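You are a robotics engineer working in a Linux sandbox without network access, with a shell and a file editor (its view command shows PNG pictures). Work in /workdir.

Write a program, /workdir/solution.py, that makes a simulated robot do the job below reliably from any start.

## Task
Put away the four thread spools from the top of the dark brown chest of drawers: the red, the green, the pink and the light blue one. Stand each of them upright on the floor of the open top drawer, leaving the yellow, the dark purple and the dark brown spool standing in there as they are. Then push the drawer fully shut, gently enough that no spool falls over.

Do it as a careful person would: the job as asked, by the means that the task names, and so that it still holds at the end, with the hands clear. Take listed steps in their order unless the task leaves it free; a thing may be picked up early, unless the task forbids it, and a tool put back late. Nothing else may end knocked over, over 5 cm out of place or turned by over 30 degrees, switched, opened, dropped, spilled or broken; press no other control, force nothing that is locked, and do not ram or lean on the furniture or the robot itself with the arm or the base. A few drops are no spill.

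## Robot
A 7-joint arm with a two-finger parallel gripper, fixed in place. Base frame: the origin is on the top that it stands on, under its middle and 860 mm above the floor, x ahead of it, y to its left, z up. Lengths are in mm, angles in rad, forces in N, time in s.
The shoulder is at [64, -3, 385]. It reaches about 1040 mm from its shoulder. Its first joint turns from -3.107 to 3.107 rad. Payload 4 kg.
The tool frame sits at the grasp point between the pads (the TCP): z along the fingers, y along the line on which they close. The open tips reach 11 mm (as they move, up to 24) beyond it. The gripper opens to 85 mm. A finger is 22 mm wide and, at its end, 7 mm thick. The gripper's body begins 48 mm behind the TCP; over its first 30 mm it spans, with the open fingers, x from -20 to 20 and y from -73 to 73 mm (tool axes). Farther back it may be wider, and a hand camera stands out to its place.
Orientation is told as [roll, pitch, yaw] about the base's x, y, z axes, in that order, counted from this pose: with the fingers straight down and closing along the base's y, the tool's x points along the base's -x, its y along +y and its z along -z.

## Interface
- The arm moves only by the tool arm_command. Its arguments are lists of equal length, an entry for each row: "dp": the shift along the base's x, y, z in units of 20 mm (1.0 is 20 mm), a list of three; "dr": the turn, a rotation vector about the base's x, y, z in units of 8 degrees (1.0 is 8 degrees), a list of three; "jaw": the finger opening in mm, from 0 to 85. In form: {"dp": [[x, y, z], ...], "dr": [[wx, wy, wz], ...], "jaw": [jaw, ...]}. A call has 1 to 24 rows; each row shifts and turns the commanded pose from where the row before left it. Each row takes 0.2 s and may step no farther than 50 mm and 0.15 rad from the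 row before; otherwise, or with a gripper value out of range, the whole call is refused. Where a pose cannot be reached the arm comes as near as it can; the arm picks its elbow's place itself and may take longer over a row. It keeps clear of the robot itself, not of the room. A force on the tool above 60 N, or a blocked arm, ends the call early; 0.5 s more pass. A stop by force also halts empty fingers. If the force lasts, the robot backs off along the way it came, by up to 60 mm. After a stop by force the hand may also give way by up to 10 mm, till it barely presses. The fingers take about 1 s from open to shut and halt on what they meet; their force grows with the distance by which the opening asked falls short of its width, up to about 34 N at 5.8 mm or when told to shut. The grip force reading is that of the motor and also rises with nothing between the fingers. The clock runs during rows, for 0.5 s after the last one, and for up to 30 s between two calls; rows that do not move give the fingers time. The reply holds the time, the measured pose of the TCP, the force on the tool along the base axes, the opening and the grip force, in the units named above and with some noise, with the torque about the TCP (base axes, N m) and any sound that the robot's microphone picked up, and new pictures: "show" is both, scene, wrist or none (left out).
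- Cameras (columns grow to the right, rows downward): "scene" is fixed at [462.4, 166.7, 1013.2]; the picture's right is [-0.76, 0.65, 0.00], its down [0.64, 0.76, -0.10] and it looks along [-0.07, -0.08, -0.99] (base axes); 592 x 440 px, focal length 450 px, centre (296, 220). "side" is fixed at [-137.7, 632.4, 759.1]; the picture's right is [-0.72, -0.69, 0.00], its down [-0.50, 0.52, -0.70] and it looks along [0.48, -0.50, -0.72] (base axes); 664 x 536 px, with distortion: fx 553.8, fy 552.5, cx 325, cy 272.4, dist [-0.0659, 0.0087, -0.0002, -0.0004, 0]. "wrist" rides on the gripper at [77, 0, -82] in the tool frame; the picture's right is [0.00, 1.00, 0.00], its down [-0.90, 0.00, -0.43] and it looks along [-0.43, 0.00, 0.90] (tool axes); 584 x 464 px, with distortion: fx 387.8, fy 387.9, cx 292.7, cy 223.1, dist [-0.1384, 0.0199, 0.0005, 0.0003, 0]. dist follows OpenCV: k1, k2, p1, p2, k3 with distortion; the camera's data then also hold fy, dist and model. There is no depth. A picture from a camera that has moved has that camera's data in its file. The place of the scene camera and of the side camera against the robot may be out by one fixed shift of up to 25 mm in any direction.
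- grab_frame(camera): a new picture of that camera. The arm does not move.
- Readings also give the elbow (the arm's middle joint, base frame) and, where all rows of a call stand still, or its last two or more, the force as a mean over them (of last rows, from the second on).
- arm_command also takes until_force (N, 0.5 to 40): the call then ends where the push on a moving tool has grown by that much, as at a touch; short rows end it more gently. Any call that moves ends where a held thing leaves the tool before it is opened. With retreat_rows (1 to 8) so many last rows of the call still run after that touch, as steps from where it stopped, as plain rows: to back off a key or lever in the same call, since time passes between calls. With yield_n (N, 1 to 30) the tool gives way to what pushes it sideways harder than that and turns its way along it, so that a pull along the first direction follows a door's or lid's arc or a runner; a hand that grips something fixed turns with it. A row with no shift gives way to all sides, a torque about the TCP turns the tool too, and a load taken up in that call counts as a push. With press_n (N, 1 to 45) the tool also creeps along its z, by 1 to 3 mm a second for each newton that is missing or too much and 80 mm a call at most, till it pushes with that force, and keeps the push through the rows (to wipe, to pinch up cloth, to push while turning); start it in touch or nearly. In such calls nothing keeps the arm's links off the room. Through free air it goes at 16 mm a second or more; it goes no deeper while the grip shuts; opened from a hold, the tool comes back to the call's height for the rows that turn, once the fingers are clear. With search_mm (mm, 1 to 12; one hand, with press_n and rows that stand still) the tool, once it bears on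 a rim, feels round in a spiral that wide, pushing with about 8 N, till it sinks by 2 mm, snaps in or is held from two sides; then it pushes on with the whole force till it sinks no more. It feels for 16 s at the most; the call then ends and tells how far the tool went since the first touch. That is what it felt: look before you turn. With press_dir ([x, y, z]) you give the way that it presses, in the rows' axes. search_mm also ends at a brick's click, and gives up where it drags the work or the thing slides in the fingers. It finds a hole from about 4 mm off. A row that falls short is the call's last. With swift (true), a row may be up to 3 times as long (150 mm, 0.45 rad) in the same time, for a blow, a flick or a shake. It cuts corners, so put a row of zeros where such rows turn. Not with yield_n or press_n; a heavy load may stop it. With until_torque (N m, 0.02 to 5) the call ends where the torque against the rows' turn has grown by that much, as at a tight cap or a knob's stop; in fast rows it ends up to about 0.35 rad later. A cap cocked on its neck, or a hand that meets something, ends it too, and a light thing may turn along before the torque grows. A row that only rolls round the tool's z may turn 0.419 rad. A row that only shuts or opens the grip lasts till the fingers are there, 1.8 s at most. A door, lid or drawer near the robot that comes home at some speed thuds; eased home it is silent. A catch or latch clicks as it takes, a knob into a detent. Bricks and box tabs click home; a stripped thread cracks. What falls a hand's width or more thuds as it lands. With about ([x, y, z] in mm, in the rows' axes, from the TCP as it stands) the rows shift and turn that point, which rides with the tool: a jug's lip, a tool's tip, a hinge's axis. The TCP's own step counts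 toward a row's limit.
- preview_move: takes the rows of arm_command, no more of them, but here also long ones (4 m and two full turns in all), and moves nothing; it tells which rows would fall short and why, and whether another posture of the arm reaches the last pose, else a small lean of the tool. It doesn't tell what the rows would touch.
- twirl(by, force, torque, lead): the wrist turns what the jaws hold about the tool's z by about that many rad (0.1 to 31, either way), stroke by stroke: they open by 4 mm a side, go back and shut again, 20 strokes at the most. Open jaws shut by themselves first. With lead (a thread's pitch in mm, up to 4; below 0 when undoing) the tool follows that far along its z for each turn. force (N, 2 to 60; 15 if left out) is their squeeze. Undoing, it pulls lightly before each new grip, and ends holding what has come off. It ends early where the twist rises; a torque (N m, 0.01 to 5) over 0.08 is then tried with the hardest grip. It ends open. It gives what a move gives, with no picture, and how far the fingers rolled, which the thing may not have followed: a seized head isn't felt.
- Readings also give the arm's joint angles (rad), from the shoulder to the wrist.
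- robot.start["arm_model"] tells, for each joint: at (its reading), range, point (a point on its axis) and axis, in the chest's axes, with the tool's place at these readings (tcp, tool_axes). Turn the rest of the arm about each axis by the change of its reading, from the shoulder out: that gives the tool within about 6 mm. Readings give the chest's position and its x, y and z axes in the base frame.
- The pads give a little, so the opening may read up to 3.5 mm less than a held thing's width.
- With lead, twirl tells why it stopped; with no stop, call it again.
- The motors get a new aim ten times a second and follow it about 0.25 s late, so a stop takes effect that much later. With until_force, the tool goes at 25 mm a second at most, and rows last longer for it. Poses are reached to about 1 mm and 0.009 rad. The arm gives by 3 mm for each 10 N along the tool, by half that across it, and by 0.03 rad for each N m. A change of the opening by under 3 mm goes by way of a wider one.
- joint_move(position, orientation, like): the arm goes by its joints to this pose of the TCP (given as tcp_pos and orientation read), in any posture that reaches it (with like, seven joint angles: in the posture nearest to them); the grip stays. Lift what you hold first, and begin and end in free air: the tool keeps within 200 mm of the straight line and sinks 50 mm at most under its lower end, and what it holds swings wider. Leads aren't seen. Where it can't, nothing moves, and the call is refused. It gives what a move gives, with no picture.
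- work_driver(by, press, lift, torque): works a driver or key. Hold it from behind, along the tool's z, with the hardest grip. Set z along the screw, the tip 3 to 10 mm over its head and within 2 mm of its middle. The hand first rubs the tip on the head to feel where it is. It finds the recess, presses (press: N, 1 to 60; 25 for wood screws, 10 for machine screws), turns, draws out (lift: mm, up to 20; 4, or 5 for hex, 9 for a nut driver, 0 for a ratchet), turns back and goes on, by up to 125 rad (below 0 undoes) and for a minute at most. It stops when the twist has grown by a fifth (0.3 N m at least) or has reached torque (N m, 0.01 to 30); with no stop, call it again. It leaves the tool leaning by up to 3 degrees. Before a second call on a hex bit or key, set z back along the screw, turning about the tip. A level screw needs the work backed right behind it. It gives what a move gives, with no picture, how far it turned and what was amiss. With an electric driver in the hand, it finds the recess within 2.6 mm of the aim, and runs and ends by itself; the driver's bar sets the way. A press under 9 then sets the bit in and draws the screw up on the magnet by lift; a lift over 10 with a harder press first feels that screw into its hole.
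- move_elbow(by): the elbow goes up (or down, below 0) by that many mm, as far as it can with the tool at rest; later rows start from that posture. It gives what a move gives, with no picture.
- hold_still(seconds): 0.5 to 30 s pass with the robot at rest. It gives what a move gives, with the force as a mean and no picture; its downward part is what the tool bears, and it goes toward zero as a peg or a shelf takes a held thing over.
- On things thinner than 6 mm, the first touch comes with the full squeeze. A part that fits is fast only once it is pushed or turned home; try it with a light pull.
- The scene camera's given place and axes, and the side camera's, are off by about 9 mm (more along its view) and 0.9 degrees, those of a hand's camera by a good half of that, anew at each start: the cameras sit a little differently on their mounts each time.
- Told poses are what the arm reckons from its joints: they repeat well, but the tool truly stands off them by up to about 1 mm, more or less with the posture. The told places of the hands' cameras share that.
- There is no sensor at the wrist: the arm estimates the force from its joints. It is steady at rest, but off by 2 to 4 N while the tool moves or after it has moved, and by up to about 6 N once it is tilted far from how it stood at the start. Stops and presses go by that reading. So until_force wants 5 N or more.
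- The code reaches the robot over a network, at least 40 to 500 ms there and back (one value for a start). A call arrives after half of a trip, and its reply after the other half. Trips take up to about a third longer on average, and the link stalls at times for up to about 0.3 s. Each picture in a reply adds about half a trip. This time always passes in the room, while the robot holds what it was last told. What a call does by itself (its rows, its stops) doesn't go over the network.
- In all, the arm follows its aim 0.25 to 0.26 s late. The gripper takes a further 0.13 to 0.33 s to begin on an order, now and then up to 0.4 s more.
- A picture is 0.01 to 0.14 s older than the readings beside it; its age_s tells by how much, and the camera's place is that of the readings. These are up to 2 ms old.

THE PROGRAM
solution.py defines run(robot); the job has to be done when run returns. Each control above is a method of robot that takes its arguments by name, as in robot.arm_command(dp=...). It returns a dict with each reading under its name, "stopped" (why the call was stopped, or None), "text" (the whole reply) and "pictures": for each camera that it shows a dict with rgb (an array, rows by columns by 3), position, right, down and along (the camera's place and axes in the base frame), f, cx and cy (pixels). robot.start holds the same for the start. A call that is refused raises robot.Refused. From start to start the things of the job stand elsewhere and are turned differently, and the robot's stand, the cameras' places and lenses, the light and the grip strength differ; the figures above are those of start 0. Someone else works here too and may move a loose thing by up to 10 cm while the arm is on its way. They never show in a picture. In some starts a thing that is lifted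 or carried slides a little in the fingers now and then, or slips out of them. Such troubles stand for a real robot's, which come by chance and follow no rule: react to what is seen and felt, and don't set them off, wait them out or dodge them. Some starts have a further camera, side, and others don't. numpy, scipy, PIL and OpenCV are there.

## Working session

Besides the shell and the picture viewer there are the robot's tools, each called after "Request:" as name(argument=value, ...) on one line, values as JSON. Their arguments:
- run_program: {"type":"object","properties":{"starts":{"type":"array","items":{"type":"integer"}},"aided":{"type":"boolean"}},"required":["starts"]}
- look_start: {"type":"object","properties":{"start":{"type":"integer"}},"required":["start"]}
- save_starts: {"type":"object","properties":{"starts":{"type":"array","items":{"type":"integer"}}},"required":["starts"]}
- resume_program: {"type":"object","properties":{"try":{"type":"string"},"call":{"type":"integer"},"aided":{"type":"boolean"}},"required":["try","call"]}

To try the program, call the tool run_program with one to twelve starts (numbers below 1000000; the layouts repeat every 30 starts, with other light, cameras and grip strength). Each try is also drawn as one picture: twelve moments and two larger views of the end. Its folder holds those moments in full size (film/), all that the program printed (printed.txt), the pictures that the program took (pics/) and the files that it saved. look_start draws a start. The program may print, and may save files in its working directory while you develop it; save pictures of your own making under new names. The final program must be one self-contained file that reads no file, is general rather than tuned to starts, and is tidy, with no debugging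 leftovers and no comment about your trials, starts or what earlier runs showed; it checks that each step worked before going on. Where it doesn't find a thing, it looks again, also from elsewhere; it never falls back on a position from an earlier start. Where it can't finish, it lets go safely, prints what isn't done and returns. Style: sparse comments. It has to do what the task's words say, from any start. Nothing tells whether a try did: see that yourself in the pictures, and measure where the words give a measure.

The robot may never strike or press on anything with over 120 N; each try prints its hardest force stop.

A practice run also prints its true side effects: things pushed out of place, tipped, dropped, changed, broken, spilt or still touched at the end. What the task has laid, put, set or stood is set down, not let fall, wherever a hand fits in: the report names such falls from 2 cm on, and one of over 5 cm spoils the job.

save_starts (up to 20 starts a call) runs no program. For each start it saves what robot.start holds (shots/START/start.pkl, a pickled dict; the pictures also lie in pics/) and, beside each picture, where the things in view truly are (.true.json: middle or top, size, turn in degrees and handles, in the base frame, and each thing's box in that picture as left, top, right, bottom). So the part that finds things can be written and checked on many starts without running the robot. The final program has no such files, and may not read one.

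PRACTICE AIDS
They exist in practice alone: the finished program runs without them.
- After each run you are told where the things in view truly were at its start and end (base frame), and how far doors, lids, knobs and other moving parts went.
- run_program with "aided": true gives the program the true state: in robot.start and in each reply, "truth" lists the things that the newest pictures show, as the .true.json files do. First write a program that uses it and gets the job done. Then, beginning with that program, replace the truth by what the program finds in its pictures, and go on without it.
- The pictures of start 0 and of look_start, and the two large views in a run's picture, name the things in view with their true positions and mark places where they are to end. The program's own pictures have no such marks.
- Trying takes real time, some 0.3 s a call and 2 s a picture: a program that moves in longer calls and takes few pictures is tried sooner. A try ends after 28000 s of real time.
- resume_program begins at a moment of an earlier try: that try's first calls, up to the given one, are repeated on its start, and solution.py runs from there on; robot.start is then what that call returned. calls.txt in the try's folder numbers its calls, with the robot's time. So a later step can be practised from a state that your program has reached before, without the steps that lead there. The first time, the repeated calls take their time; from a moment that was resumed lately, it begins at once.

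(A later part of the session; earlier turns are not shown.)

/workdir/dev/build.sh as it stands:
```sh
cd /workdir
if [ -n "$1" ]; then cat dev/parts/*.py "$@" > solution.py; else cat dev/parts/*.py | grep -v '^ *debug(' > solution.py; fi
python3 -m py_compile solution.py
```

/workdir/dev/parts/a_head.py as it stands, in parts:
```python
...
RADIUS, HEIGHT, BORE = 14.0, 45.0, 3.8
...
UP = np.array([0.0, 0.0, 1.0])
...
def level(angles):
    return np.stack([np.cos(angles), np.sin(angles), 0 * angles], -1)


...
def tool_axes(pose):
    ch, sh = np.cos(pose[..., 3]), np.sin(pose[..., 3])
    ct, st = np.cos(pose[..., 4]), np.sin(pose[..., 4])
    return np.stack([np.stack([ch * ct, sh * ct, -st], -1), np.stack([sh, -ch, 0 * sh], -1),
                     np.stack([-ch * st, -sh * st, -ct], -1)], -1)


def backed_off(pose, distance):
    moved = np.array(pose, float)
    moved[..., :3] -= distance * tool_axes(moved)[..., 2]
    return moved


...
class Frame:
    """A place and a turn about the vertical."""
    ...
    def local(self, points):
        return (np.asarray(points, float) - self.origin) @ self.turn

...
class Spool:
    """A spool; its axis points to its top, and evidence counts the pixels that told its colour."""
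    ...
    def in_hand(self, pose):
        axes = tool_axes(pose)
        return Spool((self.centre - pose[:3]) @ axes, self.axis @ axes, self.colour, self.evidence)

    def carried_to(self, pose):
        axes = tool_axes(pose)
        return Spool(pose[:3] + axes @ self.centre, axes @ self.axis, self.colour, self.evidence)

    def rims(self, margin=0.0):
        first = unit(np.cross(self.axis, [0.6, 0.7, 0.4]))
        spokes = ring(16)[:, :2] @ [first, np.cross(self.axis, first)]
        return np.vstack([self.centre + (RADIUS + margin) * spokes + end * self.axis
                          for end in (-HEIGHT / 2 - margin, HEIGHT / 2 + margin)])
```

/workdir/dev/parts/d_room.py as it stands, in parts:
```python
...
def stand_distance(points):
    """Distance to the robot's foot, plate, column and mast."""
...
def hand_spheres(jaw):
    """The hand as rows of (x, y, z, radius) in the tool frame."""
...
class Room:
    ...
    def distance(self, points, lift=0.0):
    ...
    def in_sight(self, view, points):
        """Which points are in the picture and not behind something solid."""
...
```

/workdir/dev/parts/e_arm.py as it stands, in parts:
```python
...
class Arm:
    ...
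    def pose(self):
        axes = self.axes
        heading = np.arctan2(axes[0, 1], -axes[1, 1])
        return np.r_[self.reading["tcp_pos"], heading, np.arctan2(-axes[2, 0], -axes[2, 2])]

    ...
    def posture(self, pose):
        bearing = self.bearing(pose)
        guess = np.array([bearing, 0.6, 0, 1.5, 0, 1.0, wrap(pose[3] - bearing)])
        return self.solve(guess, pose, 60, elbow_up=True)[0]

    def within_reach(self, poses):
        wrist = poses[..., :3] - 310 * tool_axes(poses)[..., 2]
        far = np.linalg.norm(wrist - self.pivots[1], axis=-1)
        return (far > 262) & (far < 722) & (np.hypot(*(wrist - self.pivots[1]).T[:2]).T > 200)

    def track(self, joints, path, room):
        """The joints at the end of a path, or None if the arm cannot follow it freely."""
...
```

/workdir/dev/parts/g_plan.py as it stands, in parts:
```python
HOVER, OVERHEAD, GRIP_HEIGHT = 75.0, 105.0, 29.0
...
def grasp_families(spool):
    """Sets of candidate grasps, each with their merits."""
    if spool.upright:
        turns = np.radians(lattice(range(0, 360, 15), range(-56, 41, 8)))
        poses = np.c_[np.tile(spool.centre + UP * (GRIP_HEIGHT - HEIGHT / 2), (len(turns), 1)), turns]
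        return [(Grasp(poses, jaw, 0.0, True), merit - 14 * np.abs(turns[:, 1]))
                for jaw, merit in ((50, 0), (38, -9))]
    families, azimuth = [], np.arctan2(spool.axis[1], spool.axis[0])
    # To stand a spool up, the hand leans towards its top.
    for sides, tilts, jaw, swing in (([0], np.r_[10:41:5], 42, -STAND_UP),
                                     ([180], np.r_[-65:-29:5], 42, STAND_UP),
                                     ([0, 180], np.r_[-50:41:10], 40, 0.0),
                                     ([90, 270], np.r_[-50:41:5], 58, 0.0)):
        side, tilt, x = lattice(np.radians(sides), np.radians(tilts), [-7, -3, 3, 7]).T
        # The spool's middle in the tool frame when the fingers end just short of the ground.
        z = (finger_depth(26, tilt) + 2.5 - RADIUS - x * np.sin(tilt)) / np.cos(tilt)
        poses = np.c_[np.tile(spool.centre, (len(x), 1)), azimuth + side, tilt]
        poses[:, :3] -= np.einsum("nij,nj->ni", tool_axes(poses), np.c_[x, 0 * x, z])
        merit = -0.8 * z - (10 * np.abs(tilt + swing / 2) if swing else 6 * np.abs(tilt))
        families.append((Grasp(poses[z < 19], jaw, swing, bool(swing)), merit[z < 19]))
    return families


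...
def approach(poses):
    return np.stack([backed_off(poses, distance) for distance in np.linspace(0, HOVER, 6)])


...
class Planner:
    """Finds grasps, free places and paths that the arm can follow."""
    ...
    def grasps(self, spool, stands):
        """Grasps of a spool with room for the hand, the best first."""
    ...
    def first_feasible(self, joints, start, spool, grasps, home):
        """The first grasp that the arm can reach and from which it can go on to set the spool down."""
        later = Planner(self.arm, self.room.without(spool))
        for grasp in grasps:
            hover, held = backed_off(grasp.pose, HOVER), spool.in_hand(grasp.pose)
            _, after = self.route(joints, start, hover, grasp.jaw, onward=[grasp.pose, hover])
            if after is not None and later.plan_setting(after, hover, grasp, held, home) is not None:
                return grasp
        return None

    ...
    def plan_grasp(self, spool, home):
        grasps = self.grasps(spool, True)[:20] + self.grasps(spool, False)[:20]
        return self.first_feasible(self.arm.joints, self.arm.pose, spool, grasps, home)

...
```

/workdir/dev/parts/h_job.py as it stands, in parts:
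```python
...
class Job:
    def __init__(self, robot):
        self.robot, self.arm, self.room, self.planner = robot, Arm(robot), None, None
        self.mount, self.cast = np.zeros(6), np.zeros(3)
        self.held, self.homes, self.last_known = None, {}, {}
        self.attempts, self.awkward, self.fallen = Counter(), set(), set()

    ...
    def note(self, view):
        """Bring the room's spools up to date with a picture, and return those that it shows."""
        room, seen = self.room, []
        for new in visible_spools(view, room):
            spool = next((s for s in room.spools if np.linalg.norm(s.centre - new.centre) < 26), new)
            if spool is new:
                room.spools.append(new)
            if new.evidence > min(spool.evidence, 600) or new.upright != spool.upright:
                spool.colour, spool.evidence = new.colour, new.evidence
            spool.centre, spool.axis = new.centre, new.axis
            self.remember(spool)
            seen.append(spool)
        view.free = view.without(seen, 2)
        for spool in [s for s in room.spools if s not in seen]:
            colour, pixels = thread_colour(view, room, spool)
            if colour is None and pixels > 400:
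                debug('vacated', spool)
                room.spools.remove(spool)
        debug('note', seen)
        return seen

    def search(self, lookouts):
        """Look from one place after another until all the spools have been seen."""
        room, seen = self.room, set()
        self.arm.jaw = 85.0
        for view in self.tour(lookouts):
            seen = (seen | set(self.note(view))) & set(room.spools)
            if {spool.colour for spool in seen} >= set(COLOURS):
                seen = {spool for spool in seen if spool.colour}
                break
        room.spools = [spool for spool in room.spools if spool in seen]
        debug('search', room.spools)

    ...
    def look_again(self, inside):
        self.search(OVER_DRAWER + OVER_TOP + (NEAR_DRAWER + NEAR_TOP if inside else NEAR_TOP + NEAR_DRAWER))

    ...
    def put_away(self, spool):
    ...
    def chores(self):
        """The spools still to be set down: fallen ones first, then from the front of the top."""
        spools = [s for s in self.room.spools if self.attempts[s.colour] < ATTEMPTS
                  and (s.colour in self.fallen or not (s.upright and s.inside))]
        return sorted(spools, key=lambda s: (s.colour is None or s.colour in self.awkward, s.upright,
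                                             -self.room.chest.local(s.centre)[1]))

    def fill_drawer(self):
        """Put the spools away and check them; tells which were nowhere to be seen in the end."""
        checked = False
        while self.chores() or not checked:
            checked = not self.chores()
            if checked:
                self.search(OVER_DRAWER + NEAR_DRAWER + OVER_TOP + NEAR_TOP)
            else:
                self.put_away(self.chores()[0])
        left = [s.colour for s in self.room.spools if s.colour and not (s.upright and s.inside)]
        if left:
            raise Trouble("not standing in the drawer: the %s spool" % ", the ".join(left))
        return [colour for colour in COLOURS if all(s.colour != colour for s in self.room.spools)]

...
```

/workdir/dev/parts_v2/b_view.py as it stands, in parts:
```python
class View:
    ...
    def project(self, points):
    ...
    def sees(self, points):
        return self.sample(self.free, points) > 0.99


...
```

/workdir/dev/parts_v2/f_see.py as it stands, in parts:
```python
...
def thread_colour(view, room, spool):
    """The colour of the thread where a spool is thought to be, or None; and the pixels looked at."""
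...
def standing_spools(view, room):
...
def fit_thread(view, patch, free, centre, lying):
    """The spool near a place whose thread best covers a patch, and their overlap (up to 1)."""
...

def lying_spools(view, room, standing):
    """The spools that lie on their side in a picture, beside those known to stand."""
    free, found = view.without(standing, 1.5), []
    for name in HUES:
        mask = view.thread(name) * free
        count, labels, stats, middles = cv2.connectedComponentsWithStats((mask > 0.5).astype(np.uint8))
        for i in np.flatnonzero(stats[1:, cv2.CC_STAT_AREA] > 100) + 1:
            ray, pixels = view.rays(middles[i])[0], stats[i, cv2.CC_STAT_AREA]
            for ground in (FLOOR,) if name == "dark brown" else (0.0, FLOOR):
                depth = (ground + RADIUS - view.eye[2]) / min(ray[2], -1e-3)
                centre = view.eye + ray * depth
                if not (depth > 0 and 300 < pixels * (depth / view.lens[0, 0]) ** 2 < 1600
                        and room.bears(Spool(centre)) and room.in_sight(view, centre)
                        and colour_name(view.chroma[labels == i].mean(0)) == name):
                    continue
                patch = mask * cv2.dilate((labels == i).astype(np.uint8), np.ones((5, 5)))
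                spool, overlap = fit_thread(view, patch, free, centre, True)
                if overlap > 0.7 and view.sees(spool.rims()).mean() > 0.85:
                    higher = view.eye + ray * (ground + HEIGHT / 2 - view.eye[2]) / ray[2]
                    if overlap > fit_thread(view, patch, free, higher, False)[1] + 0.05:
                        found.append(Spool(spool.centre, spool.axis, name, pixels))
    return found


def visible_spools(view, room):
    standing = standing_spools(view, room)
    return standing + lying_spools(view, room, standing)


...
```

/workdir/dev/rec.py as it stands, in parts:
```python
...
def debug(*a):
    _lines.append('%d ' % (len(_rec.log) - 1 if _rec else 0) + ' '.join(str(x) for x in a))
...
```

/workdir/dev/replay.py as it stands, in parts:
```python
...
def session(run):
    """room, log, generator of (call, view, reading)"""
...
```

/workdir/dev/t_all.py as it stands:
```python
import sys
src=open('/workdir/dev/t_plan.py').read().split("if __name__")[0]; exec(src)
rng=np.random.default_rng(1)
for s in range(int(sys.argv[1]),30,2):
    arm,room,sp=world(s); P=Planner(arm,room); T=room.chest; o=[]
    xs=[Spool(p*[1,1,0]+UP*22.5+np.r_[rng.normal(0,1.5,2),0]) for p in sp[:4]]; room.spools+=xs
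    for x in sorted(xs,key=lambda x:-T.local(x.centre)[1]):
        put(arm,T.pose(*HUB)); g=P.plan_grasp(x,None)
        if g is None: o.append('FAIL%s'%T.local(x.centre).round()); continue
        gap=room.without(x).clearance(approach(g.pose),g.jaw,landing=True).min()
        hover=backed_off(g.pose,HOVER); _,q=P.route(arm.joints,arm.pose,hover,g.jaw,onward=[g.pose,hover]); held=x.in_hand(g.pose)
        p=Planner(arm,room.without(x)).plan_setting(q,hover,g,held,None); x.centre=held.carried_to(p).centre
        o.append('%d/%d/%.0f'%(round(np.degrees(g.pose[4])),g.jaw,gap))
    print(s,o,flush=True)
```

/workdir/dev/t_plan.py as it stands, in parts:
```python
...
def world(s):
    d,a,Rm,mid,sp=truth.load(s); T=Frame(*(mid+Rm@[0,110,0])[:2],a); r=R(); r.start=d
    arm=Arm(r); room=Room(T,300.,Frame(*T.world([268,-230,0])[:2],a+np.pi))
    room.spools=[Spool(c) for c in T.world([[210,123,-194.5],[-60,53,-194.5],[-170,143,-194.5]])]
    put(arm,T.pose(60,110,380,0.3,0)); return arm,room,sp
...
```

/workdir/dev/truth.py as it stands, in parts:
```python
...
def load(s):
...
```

View /workdir/m1.png

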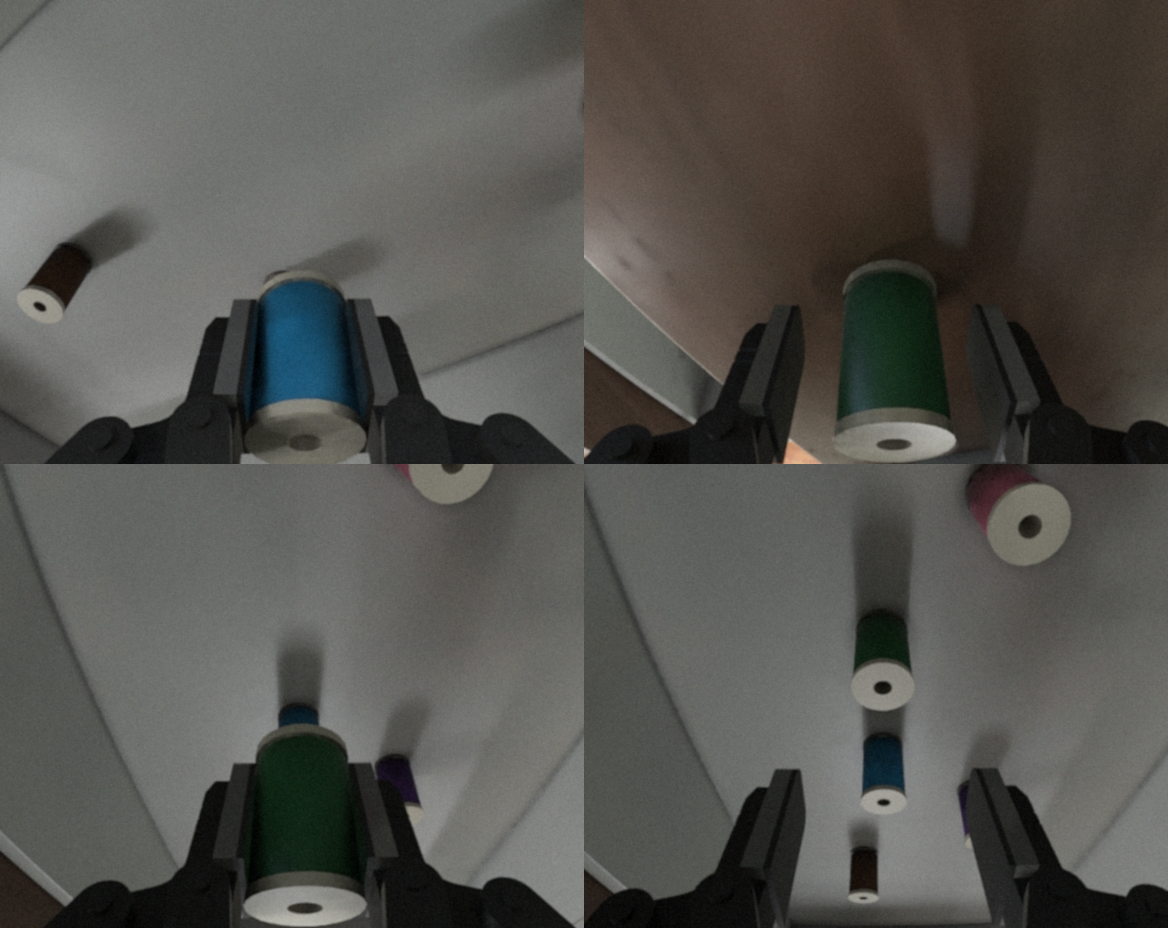

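```bash
cd /workdir && cat dev/truth.py | head -40; cat > /tmp/p.py <<'E'
import sys; sys.path.insert(0,'/workdir/dev')
from replay import *
rng=np.random.default_rng(0)
tot=Counter(); n=0
for s in range(30):
    d,a,R,mid,sp=truth.load(s); T=Frame(*(mid+R@[0,110,0])[:2],a)
    c=Counter()
    for name,p in sp.items():
        p=np.array(p,float)
        if p[2]<0: continue
        for k in range(500):
            q=p+level(np.array(rng.uniform(0,6.283)))*rng.uniform(50,100)
            l=T.local(q)
            if l[1]>-14 or np.hypot(*q[:2])<125: continue
            n+=1
            depth=min(121-q[0],217-q[1],q[1]+128)
            key='free' if depth<-14 else '-14..0' if depth<0 else '0..15' if depth<15 else '15..25' if depth<25 else '25..40' if depth<40 else '40+'
            c[key]+=1
    tot+=c
    if len(c)>1: print(s,round(a,2),dict(c))
print({k:round(v/n,4) for k,v in tot.items()})
E
python3 /tmp/p.py; grep -c . runs/014_start79/debug.txt; grep -h "hover shift\|vacated" runs/01[34]_*/debug.txt | awk '/vacated/{v++} END{print v}'
```

```text
import json, numpy as np, pickle
def load(s):
    d=pickle.load(open(f'/workdir/shots/{s}/start.pkl','rb'))
    t=json.load(open(f'/workdir/shots/{s}/pics/000_scene.true.json'))['things']
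    ins=[x for x in t if x['name']=='top chest drawer inside'][0]
    a=(np.radians(ins['yaw']-180)+np.pi)%(2*np.pi)-np.pi; R=np.array([[np.cos(a),-np.sin(a),0],[np.sin(a),np.cos(a),0],[0,0,1]])
    mid=np.array(ins['top'])*[1,1,0]-R@[0,193,0]   # point u=0,v=0
    sp=np.array([x['centre'] for x in t if x['name']=='thread spool'][:4])
    return d,a,R,mid,sp
134
10Traceback (most recent call last):
  File "/tmp/p.py", line 8, in <module>
    for name,p in sp.items():
                  ^^^^^^^^
AttributeError: 'numpy.ndarray' object has no attribute 'items'. Did you mean: 'item'?
```

```bash
cd /workdir && sed -i 's/for name,p in sp.items():/for p in sp:/' /tmp/p.py && python3 /tmp/p.py; tail -25 runs/014_start79/debug.txt | cut -c1-200; cat > /tmp/a.py <<'E'
import sys; sys.path.insert(0,'/workdir/dev')
from replay import *
room,L,gen=session('runs/014_start79')
ims=[]
for i,v,r in gen:
    px=v.project(np.array([101,140,22.]))
    if 10<px[0]<570 and 10<px[1]<450 and room.in_sight(v,np.array([113,140,20.])):
        x,y=px.astype(int); im=np.pad(v.rgb,((60,60),(60,60),(0,0)))[y:y+120,x:x+120]
        im=cv2.resize(im,None,fx=2,fy=2,interpolation=cv2.INTER_CUBIC).copy(); cv2.putText(im,str(i),(5,20),0,0.6,(255,255,0),2); ims.append(im); print(i,v.eye.round())
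ims=ims[:15]+[ims[0]*0]*(15-len(ims[:15]))
cv2.imwrite('m1.png',np.vstack([np.hstack(ims[k:k+5]) for k in (0,5,10)])[...,::-1])
E
python3 /tmp/a.py
```

```text
5 0.79 {'free': 1703, '0..15': 41, '-14..0': 41, '15..25': 24, '25..40': 12}
9 0.79 {'free': 1832, '-14..0': 15}
19 0.79 {'free': 1619, '-14..0': 24, '25..40': 16, '0..15': 57, '15..25': 17, '40+': 2}
22 0.79 {'free': 1678, '15..25': 17, '-14..0': 19, '40+': 16, '25..40': 27, '0..15': 13}
{'free': 0.9933, '0..15': 0.0022, '-14..0': 0.0019, '15..25': 0.0011, '25..40': 0.0011, '40+': 0.0004}
117 travel [548.63 465.95 310.     0.78  -0.3 ] 2
119 note [light blue[318, 615, -194]]
119 travel [463.72 352.85 380.     0.88  -0.2 ] 2
121 note [red[137, 474, -194], yellow[229, 561, -194], light blue[317, 614, -194]]
121 travel [364.7  296.33 330.     0.78   0.  ] 2
123 note [dark brown[-53, 307, -194], green[54, 410, -194], red[137, 474, -194], yellow[229, 561, -194]]
123 travel [336.49 437.77 330.     1.98  -0.1 ] 2
125 note [dark brown[-53, 306, -194], dark purple[88, 320, -194], green[54, 410, -194], red[137, 473, -194], yellow[229, 560, -194], light blue[317, 614, -194]]
125 travel [265.68 239.81 230.     0.78   0.  ] 2
127 note [dark brown[-53, 307, -194], green[54, 410, -194], red[137, 473, -194]]
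127 travel [279.9  395.37 250.     2.35   0.2 ] 2
129 note []
129 travel [470.92 600.34 250.     1.58   0.  ] None
129 regroup
129 travel [131.43 444.94 380.     2.7    0.  ] 2
131 travel [470.92 600.34 250.     1.58   0.  ] None
131 travel [654.65 359.83 320.     0.28  -0.3 ] 2
133 note []
133 travel [435.36 183.16 300.     0.48   0.  ] 2
135 note []
135 search [dark brown[-53, 307, -194], dark purple[88, 320, -194], yellow[229, 560, -194], red[137, 473, -194], green[54, 410, -194], light blue[317, 614, -194]]
135 travel [-71.32 562.99 -45.     2.36   0.08] 4
139 travel [ 82.35 508.22 -72.     2.36   0.5 ] 2
142 ['heard: click']
142   push 0.3 True stopped in row 17: the force on the tool changed by as much as was asked; the commanded pose now lies on the row's line, as far along as the tool got [0.7, -0.1, -0.9]
14 [424. 367. 409.]
16 [315. 520. 417.]
42 [500. 398. 474.]
44 [416. 350. 410.]
46 [309. 501. 416.]
48 [319. 292. 311.]
56 [500. 218. 382.]
121 [498. 397. 474.]
123 [418. 349. 409.]
125 [308. 502. 415.]
127 [318. 292. 310.]
135 [500. 218. 380.]
```

View /workdir/m1.png

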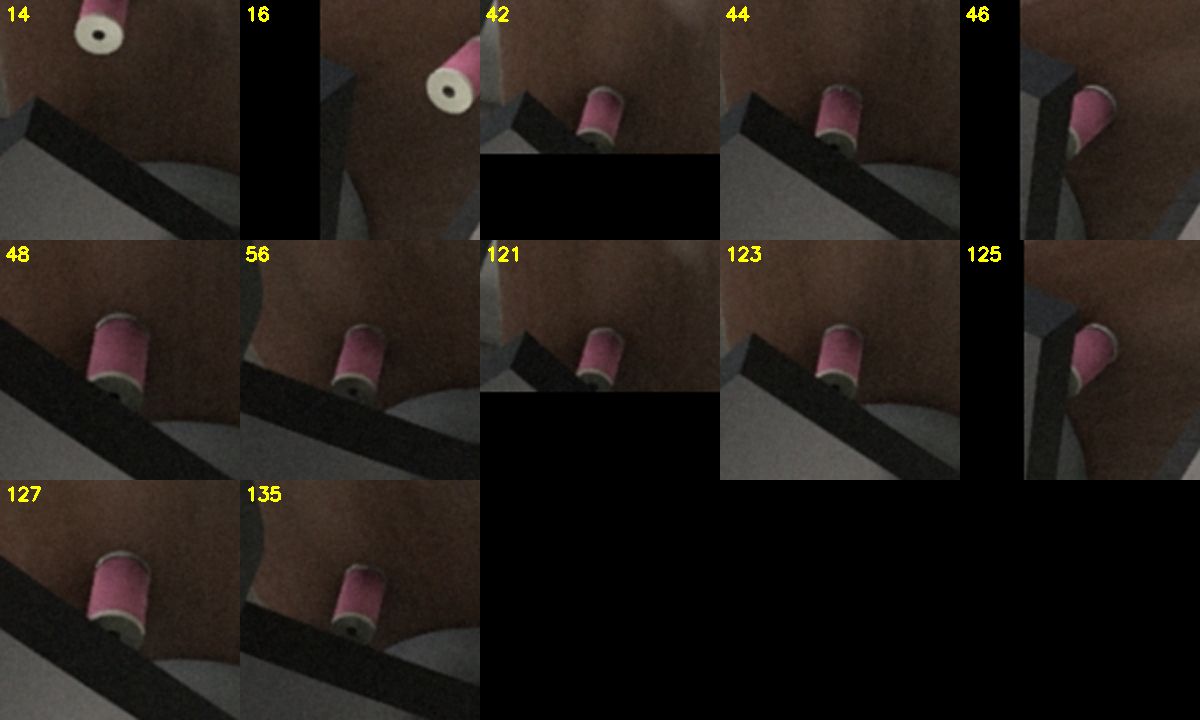

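```bash
cd /workdir && cp -r dev/parts dev/parts_v3 && python3 - <<'E'
import re
def sub(f,a,b):
    s=open(f).read(); assert s.count(a)==1,(f,a,s.count(a)); open(f,'w').write(s.replace(a,b))
f='dev/parts/f_see.py'
sub(f,'''def lying_spools(view, room, standing):
    """The spools that lie on their side in a picture, beside those known to stand."""''',
'''def other_spools(view, room, standing):
    """The spools that show no top: they lie on their side or stand under the robot's plate."""''')
sub(f,'''                spool, overlap = fit_thread(view, patch, free, centre, True)
                if overlap > 0.7 and view.sees(spool.rims()).mean() > 0.85:
                    higher = view.eye + ray * (ground + HEIGHT / 2 - view.eye[2]) / ray[2]
                    if overlap > fit_thread(view, patch, free, higher, False)[1] + 0.05:
                        found.append(Spool(spool.centre, spool.axis, name, pixels))
''','''                higher = view.eye + ray * (ground + HEIGHT / 2 - view.eye[2]) / ray[2]
                fits = fit_thread(view, patch, free, centre, True), fit_thread(view, patch, free, higher, False)
                (_, worse), (spool, overlap) = sorted(fits, key=lambda fit: fit[1])
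                if (overlap > max(0.7, worse + 0.05) and view.sees(spool.rims()).mean() > 0.85
                        and (not spool.upright or stand_distance(spool.centre[None] + 60 * UP)[0] < 30)):
                    found.append(Spool(spool.centre, spool.axis, name, pixels))
''')
sub(f,"standing + lying_spools(view, room, standing)","standing + other_spools(view, room, standing)")
f='dev/parts/g_plan.py'
sub(f,"range(-56, 41, 8)","range(-64, 41, 8)")
sub(f,'''            hover, held = backed_off(grasp.pose, HOVER), spool.in_hand(grasp.pose)
''','''            hover, held = backed_off(grasp.pose, HOVER), spool.in_hand(grasp.pose)
            if stand_distance(np.array([held.carried_to(pose).rims() for pose in approach(grasp.pose)])).min() < 1:
                continue
''')
f='dev/parts/h_job.py'
sub(f,'''        for spool in [s for s in room.spools if s not in seen]:
            colour, pixels = thread_colour(view, room, spool)
            if colour is None and pixels > 400:
                debug('vacated', spool)
                room.spools.remove(spool)
''','''        for spool in [s for s in room.spools if s not in seen]:
            colour, pixels = thread_colour(view, room, spool)
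            if colour is None and pixels > 400:
                debug('vacated', spool)
                self.unsure = True
''')
sub(f,'''        room.spools = [spool for spool in room.spools if spool in seen]
''','''        room.spools, self.unsure = [spool for spool in room.spools if spool in seen], False
''')
sub(f,"        self.held, self.homes, self.last_known = None, {}, {}\n","        self.held, self.homes, self.last_known, self.unsure = None, {}, {}, False\n")
sub(f,'''            else:
                self.put_away(self.chores()[0])''','''            elif self.unsure:
                self.look_again(True)
            else:
                self.put_away(self.chores()[0])''')
E
cat dev/t_plan.py | head -60; cat dev/t_see.py
```

```text
import sys,time,glob; sys.path.insert(0,'/workdir/dev')
exec(''.join(open(f).read() for f in sorted(glob.glob('/workdir/dev/parts/[a-g]_*.py'))))
import truth
np.set_printoptions(suppress=True,linewidth=160)
class R: pass
def world(s):
    d,a,Rm,mid,sp=truth.load(s); T=Frame(*(mid+Rm@[0,110,0])[:2],a); r=R(); r.start=d
    arm=Arm(r); room=Room(T,300.,Frame(*T.world([268,-230,0])[:2],a+np.pi))
    room.spools=[Spool(c) for c in T.world([[210,123,-194.5],[-60,53,-194.5],[-170,143,-194.5]])]
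    put(arm,T.pose(60,110,380,0.3,0)); return arm,room,sp
def put(arm,pose,q=None):
    arm.reading={'joint angles':arm.posture(pose) if q is None else q,'tcp_pos':pose[:3],'orientation':Rotation.from_matrix(tool_axes(pose)@LEVEL).as_euler('xyz')}
if __name__=='__main__':
  mode=sys.argv[1]; n=int(sys.argv[2]); rng=np.random.default_rng(int(sys.argv[3]) if len(sys.argv)>3 else 0); cnt=Counter(); worst=0
  for k in range(n):
    s=k%30; arm,room,sp=world(s); P=Planner(arm,room); T=room.chest
    if mode=='push':
        o=[]
        for _ in range(3):
            r=P.plan_push(); o.append(None if r is None else (T.local(r[0][:3]).round().tolist(),float(r[0][4])))
            if r is None or not r[2]: break
            room.out=r[2]+14; put(arm,r[1]+np.r_[T.turn[:,1]*59,0,0])
        print(s,round(T.yaw,2),T.local([0,0,0]).round(),o); continue
    while True:
        if mode=='top': x=Spool(sp[rng.integers(4)]*[1,1,0]+UP*22.5+level(np.array(rng.uniform(0,7)))*rng.uniform(0,100))
        elif mode=='toplie': x=Spool(sp[rng.integers(4)]*[1,1,0]+UP*14+level(np.array(rng.uniform(0,7)))*rng.uniform(0,150),level(np.array(rng.uniform(0,7))))
        else: x=Spool(T.world([rng.uniform(-300,418),rng.uniform(-94,260),FLOOR+14]),level(np.array(rng.uniform(0,7))))
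        if room.bears(x) and room.distance(x.rims()+UP*0.5,lift=20).min()>0: break
    room.spools.append(x); t=time.time(); g=P.plan_grasp(x,None); t=time.time()-t; worst=max(worst,t)
    cnt[None if g is None else g.stands]+=1
    if g is None or t>8: print(s,round(T.yaw,2),T.local(x.centre).round(),round(np.degrees(np.arctan2(*(x.axis@T.turn)[1::-1])%np.pi)),len(P.grasps(x,True)+P.grasps(x,False)),g is not None,round(t,1))
  print(cnt,worst)
exec(open('dev/replay.py').read())
_fit=fit_thread; Q=[]
def fit_thread(*a):
    r=_fit(*a); Q.append((a[-1],round(float(r[1]),2))); return r
for run in sys.argv[1:]:
    room,L,G=session(run); out=[]
    N=room.chest.world([[210,123,-195],[-60,53,-195],[-170,143,-195]]); names=['red','green','light blue','pink','yellow','dark purple','dark brown']
    S=np.vstack([room.truth,N]); cnt=Counter(); t0=time.time(); n=0
    for i,v,r in G:
        if 23<r['grip_width']<29: continue
        Q.clear(); n+=1
        for x in visible_spools(v,room):
            k=np.linalg.norm(S-x.centre,axis=1).argmin()
            if not x.upright: out.append('LY %d %s %s %.2f'%(i,x.colour,x.centre.round(),np.arctan2(x.axis[1],x.axis[0])))
            elif np.linalg.norm(S[k]-x.centre)<12:
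                cnt['ok' if x.colour==names[k] else 'none' if x.colour is None else '%s>%s(%d)'%(names[k],x.colour,x.evidence)]+=1
            elif not x.inside or x.colour not in names[:4]: out.append('?? %d %s %s'%(i,x.colour,x.centre.round()))
        if any(q[1]>0.65 for q in Q): out.append('%d%s'%(i,[q[1] for q in Q]))
    print(run,dict(cnt),round((time.time()-t0)/n,2),*out)
```

```bash
cd /workdir && python3 - <<'E'
def sub(f,a,b):
    s=open(f).read(); assert s.count(a)==1,(f,a,s.count(a)); open(f,'w').write(s.replace(a,b))
f='dev/parts/h_job.py'
sub(f,'''                self.unsure = True
''','''                self.vanished.add(spool)
        self.vanished -= set(seen)
''')
sub(f,'''        room.spools, self.unsure = [spool for spool in room.spools if spool in seen], False
''','''        room.spools, self.vanished = [spool for spool in room.spools if spool in seen], set()
''')
sub(f,"            seen = (seen | set(self.note(view))) & set(room.spools)\n","            seen = (seen | set(self.note(view))) - self.vanished\n")
sub(f,"        self.held, self.homes, self.last_known, self.unsure = None, {}, {}, False\n","        self.held, self.homes, self.last_known = None, {}, {}\n")
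sub(f,"self.attempts, self.awkward, self.fallen = Counter(), set(), set()","self.attempts, self.awkward, self.fallen, self.vanished = Counter(), set(), set(), set()")
sub(f,"elif self.unsure:","elif self.vanished:")
E
cat > dev/t_plate.py <<'E'
import sys; sys.path.insert(0,'/workdir/dev')
src=open('/workdir/dev/t_plan.py').read().split("if __name__")[0]; exec(src)
for s in (5,19,22):
  for y in (100,140,180,205):
    out=[]
    for x in (135,121,110,101,92,85):
        if np.hypot(x,y)<128: out.append('   -   '); continue
        arm,room,sp=world(s); P=Planner(arm,room); p=Spool([x,y,22.5]); room.spools.append(p)
        t=time.time(); g=P.plan_grasp(p,None)
        out.append(('%d/%d'%(np.degrees(g.pose[3]),np.degrees(g.pose[4])) if g else 'no(%d)'%len(P.grasps(p,True)))+' %.0fs'%(time.time()-t))
    print(s,y,out)
E
python3 dev/t_plate.py; cat > /tmp/a.py <<'E'
exec(open('/workdir/dev/replay.py').read())
room,L,gen=session('runs/014_start79')
for i,v,r in gen:
    for x in other_spools(v,room,standing_spools(v,room)): print(i,x.colour,x.centre.round(1),x.upright)
E
python3 /tmp/a.py
```

```text
5 100 ['14/40 2s', 'no(6) 1s', 'no(0) 0s', 'no(0) 0s', 'no(0) 0s', 'no(0) 0s']
5 140 ['0/40 0s', '0/40 1s', 'no(4) 1s', 'no(2) 0s', 'no(0) 0s', 'no(0) 0s']
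5 180 ['0/40 0s', '0/40 0s', '210/-56 0s', 'no(2) 0s', 'no(0) 0s', 'no(0) 0s']
5 205 ['14/40 0s', '210/-48 0s', '210/-56 0s', '239/-56 0s', '255/-56 4s', '270/-56 2s']
19 100 ['14/40 2s', 'no(6) 1s', 'no(0) 0s', 'no(0) 0s', 'no(0) 0s', 'no(0) 0s']
19 140 ['0/40 0s', '0/40 1s', 'no(4) 1s', 'no(2) 0s', 'no(0) 0s', 'no(0) 0s']
19 180 ['0/40 0s', '0/40 0s', '210/-56 0s', 'no(2) 0s', 'no(0) 0s', 'no(0) 0s']
19 205 ['14/40 0s', '210/-48 0s', '210/-56 0s', '239/-56 0s', '255/-56 4s', '270/-56 2s']
22 100 ['0/40 0s', '0/40 0s', 'no(0) 0s', 'no(0) 0s', 'no(0) 0s', 'no(0) 0s']
22 140 ['0/40 0s', '0/40 0s', 'no(4) 1s', 'no(2) 0s', 'no(0) 0s', 'no(0) 0s']
22 180 ['0/40 0s', '0/40 0s', 'no(2) 0s', 'no(0) 0s', 'no(0) 0s', 'no(0) 0s']
22 205 ['14/40 0s', '210/-48 0s', '225/-56 0s', '239/-56 0s', '255/-56 0s', '270/-56 0s']
44 pink [ 98.5 141.7  22.5] True
48 pink [ 99.  141.1  22.5] True
56 pink [ 99.4 141.4  22.5] True
123 pink [ 99.4 141.4  22.5] True
127 pink [ 99.6 141.2  22.5] True
135 pink [ 99.5 141.5  22.5] True
```

```bash
cd /workdir && cat > /tmp/a.py <<'E'
import sys; sys.path.insert(0,'/workdir/dev')
src=open('/workdir/dev/t_plan.py').read().split("if __name__")[0]; exec(src)
arm,room,sp=world(19); P=Planner(arm,room); p=Spool([100,141,22.5])
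print(arm.limits.round(2).tolist())
for h in (0,30,180,195,210,225,240):
  for t in ((40,48) if h<90 else (-48,-56,-64)):
    pose=np.r_[100,141,29,np.radians([h,t])]
    sp_=hand_spheres(50); pts=pose[:3]+sp_[:,:3]@tool_axes(pose).T
    g=room.distance(pts,28.*(sp_[:,3]<18))-sp_[:,3]
    held=p.in_hand(pose)
    q=arm.posture(pose)
    print(h,t,'gap',g.min().round(1),sp_[g.argmin()].round(),'held',stand_distance(np.array([held.carried_to(x).rims() for x in approach(pose)])).min().round(1),arm.within_reach(approach(pose)).all(),q.round(2), arm.track(q,np.array([pose,backed_off(pose,75)]),room) is not None)
E
python3 /tmp/a.py
```

```text
[[-3.05, 3.05], [-2.2, 2.2], [-3.05, 3.05], [0.03, 2.53], [-3.05, 3.05], [-2.04, 2.04], [-3.05, 3.05]]
0 40 gap -10.6 [ -7. -50. -49.  14.] held -8.0 True [ 0.53  1.13  0.    2.35 -0.88  0.44  0.41] False
0 48 gap -4.9 [ -7. -50. -49.  14.] held -3.5 True [ 0.48  1.2   0.    2.23 -0.65  0.6   0.23] False
30 40 gap -22.1 [ -7. -55. -76.  14.] held -11.5 True [ 0.84  1.1   0.    2.22 -0.41  0.53  0.11] True
30 48 gap -18.0 [ -7. -55. -76.  14.] held -7.1 True [ 0.82  1.17  0.    2.09 -0.33  0.72  0.05] True
180 -48 gap -4.9 [  7. -50. -49.  14.] held -3.5 True [ 0.48  1.2   0.    2.23 -0.65  0.6   3.37] False
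180 -56 gap 1.2 [  7. -50. -49.  14.] held 0.3 True [ 0.44  1.27  0.    2.11 -0.53  0.77  3.28] False
180 -64 gap 7.5 [  7. -50. -49.  14.] held 4.8 True [ 0.41  1.36  0.    1.99 -0.47  0.93  3.24] False
195 -48 gap -12.2 [  7.  50. -49.  14.] held -4.7 True [ 0.65  1.18  0.    2.15 -0.47  0.66  3.25] False
195 -56 gap -7.5 [  7.  50. -49.  14.] held -0.9 True [ 0.62  1.26  0.    2.03 -0.4   0.84  3.21] False
195 -64 gap -1.6 [  7.  50. -49.  14.] held 3.9 True [ 0.6   1.35  0.    1.91 -0.36  1.01  3.19] False
210 -48 gap -18.0 [  7.  55. -76.  14.] held -7.1 True [ 0.82  1.17  0.    2.09 -0.33  0.72  3.19] False
210 -56 gap -12.8 [  7.  55. -76.  14.] held -2.2 True [ 0.79  1.25  0.    1.97 -0.28  0.9   3.16] False
210 -64 gap -7.1 [  7.  55. -76.  14.] held 3.3 True [ 0.78  1.34  0.    1.84 -0.26  1.07  3.15] False
225 -48 gap -27.2 [  0.  24. -68.  23.] held -7.1 True [ 0.98  1.17  0.    2.04 -0.21  0.77  3.16] False
225 -56 gap -22.0 [  0.  24. -68.  23.] held -2.2 True [ 0.97  1.25  0.    1.92 -0.18  0.95  3.15] False
225 -64 gap -13.3 [  0.  24. -68.  23.] held 1.2 True [ 0.96  1.34  0.    1.79 -0.17  1.12  3.14] False
240 -48 gap -29.8 [  0.  24. -92.  23.] held -14.7 True [ 1.14  1.17  0.    2.02 -0.1   0.8   3.15] False
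240 -56 gap -22.9 [  0.  24. -92.  23.] held -10.6 True [ 1.13  1.25  0.    1.89 -0.09  0.98  3.14] False
240 -64 gap -17.4 [  0.  24. -92.  23.] held -3.3 True [ 1.13  1.35  0.    1.76 -0.08  1.15  3.14] False
```

```bash
cd /workdir && sh dev/build.sh dev/rec.py && (python3 dev/t_all.py 0 | tail -4 & python3 dev/t_all.py 1 | tail -4 & python3 dev/t_see.py runs/014_start6[245] runs/013_start3[18] | cut -c1-600; wait)
```

```text
22 ['40/50/25', '0/50/26', '0/50/28', '16/50/22']
24 ['0/50/35', '0/50/29', '0/50/29', '0/50/29']
26 ['0/50/35', '0/50/30', '0/50/30', '0/50/29']
28 ['0/50/30', '0/50/9', '0/50/29', '0/50/29']
23 ['0/50/31', '-8/50/28', '0/50/23', '0/50/29']
25 ['0/50/35', '8/50/28', '0/50/29', '0/50/29']
27 ['8/50/26', '0/50/29', '0/50/29', '0/50/28']
29 ['0/50/32', '-8/50/28', '0/50/29', '0/50/29']
runs/014_start62 {'ok': 56, 'none': 13} 0.35 6[0.73, 0.88] 14[0.68, 0.76] 18[0.88, 0.88] 38[0.76, 0.94] 48[0.5, 0.91, 0.76, 0.94] 61[0.9, 0.96, 0.77, 0.93] ?? 64 None [  79.  413. -194.] ?? 64 None [ 141.  477. -194.] 64[0.82, 0.92] ?? 66 None [ 322.  593. -194.] 66[0.54, 0.86] ?? 68 None [ 322.  593. -194.] ?? 70 None [ 322.  592. -194.] 70[0.57, 0.86] 72[0.92, 0.94] ?? 87 None [  79.  413. -194.] ?? 87 None [ 141.  476. -194.] 87[0.82, 0.92] ?? 89 None [ 325.  618. -194.] 89[0.55, 0.86] ?? 107 None [  80.  413. -194.] ?? 110 None [  79.  414. -194.] ?? 110 None [ 141.  477. -194.] ?? 112 Non
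runs/014_start64 {'ok': 55, 'none': 11} 0.42 6[0.63, 0.86, 0.66, 0.85] 8[0.66, 0.87] 18[0.78, 0.87] 22[0.77, 1.05, 0.92, 0.99] 32[0.71, 0.93] 34[0.79, 0.98] 45[0.51, 0.91] ?? 48 None [ 348.  238. -194.] ?? 48 None [ 437.  238. -194.] 50[0.53, 0.84] 59[0.79, 0.92, 0.67, 0.94] 68[0.78, 0.93] 91[0.72, 0.93] ?? 98 None [ 437.  238. -194.] LY 98 green [ 525.  147. -203.] -0.80 98[0.94, 0.2] ?? 101 None [ 347.  239. -194.] ?? 101 None [ 437.  238. -194.] LY 101 green [ 525.  148. -203.] -0.78 101[0.91, 0.21] ?? 103 None [ 664.  240. -194.] LY 103 green [ 526.  148. -203.] -0.80 103[0.53, 0.83, 0.92,
runs/014_start65 {'ok': 77, 'none': 11} 0.16 6[0.82, 0.89, 0.86, 0.9] 8[0.84, 0.91] ?? 16 None [ 434.  631. -194.] 16[0.85, 0.9] 26[0.78, 0.91, 0.77, 0.91] 47[0.69, 0.82] ?? 52 None [ 150.  453. -194.] 52[0.84, 0.92] 60[0.71, 0.98] 73[0.77, 0.97] ?? 86 None [ 162.  431. -194.] ?? 86 None [ 139.  474. -194.] ?? 89 None [ 162.  431. -194.] ?? 89 None [ 139.  475. -194.] 89[0.84, 0.92] ?? 95 None [ 162.  431. -194.] 97[0.77, 0.98] 110[0.78, 0.91] 134[0.73, 0.93] ?? 146 None [  76.  410. -194.] ?? 146 None [ 140.  477. -194.] ?? 146 None [ 226.  492. -194.] ?? 148 None [ 320.  612. -194.]
runs/013_start31 {'ok': 31, 'none': 5} 0.14 6[0.73, 0.87] 8[0.46, 0.74] 18[0.88, 0.96, 0.91, 0.92] ?? 83 None [ 342.  251. -194.] ?? 83 None [ 431.  235. -194.] ?? 85 None [ 656.  234. -194.]
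runs/013_start38 {'ok': 34, 'none': 13} 0.13 ?? 18 green [744.  27.  22.] ?? 24 green [744.  26.  22.] ?? 26 green [744.  27.  22.] ?? 30 green [743.  28.  22.] 43[0.69, 0.96] 57[0.47, 0.89] ?? 92 None [ 341.  249. -194.] ?? 92 None [ 431.  232. -194.] ?? 94 None [ 658.  232. -194.]
```

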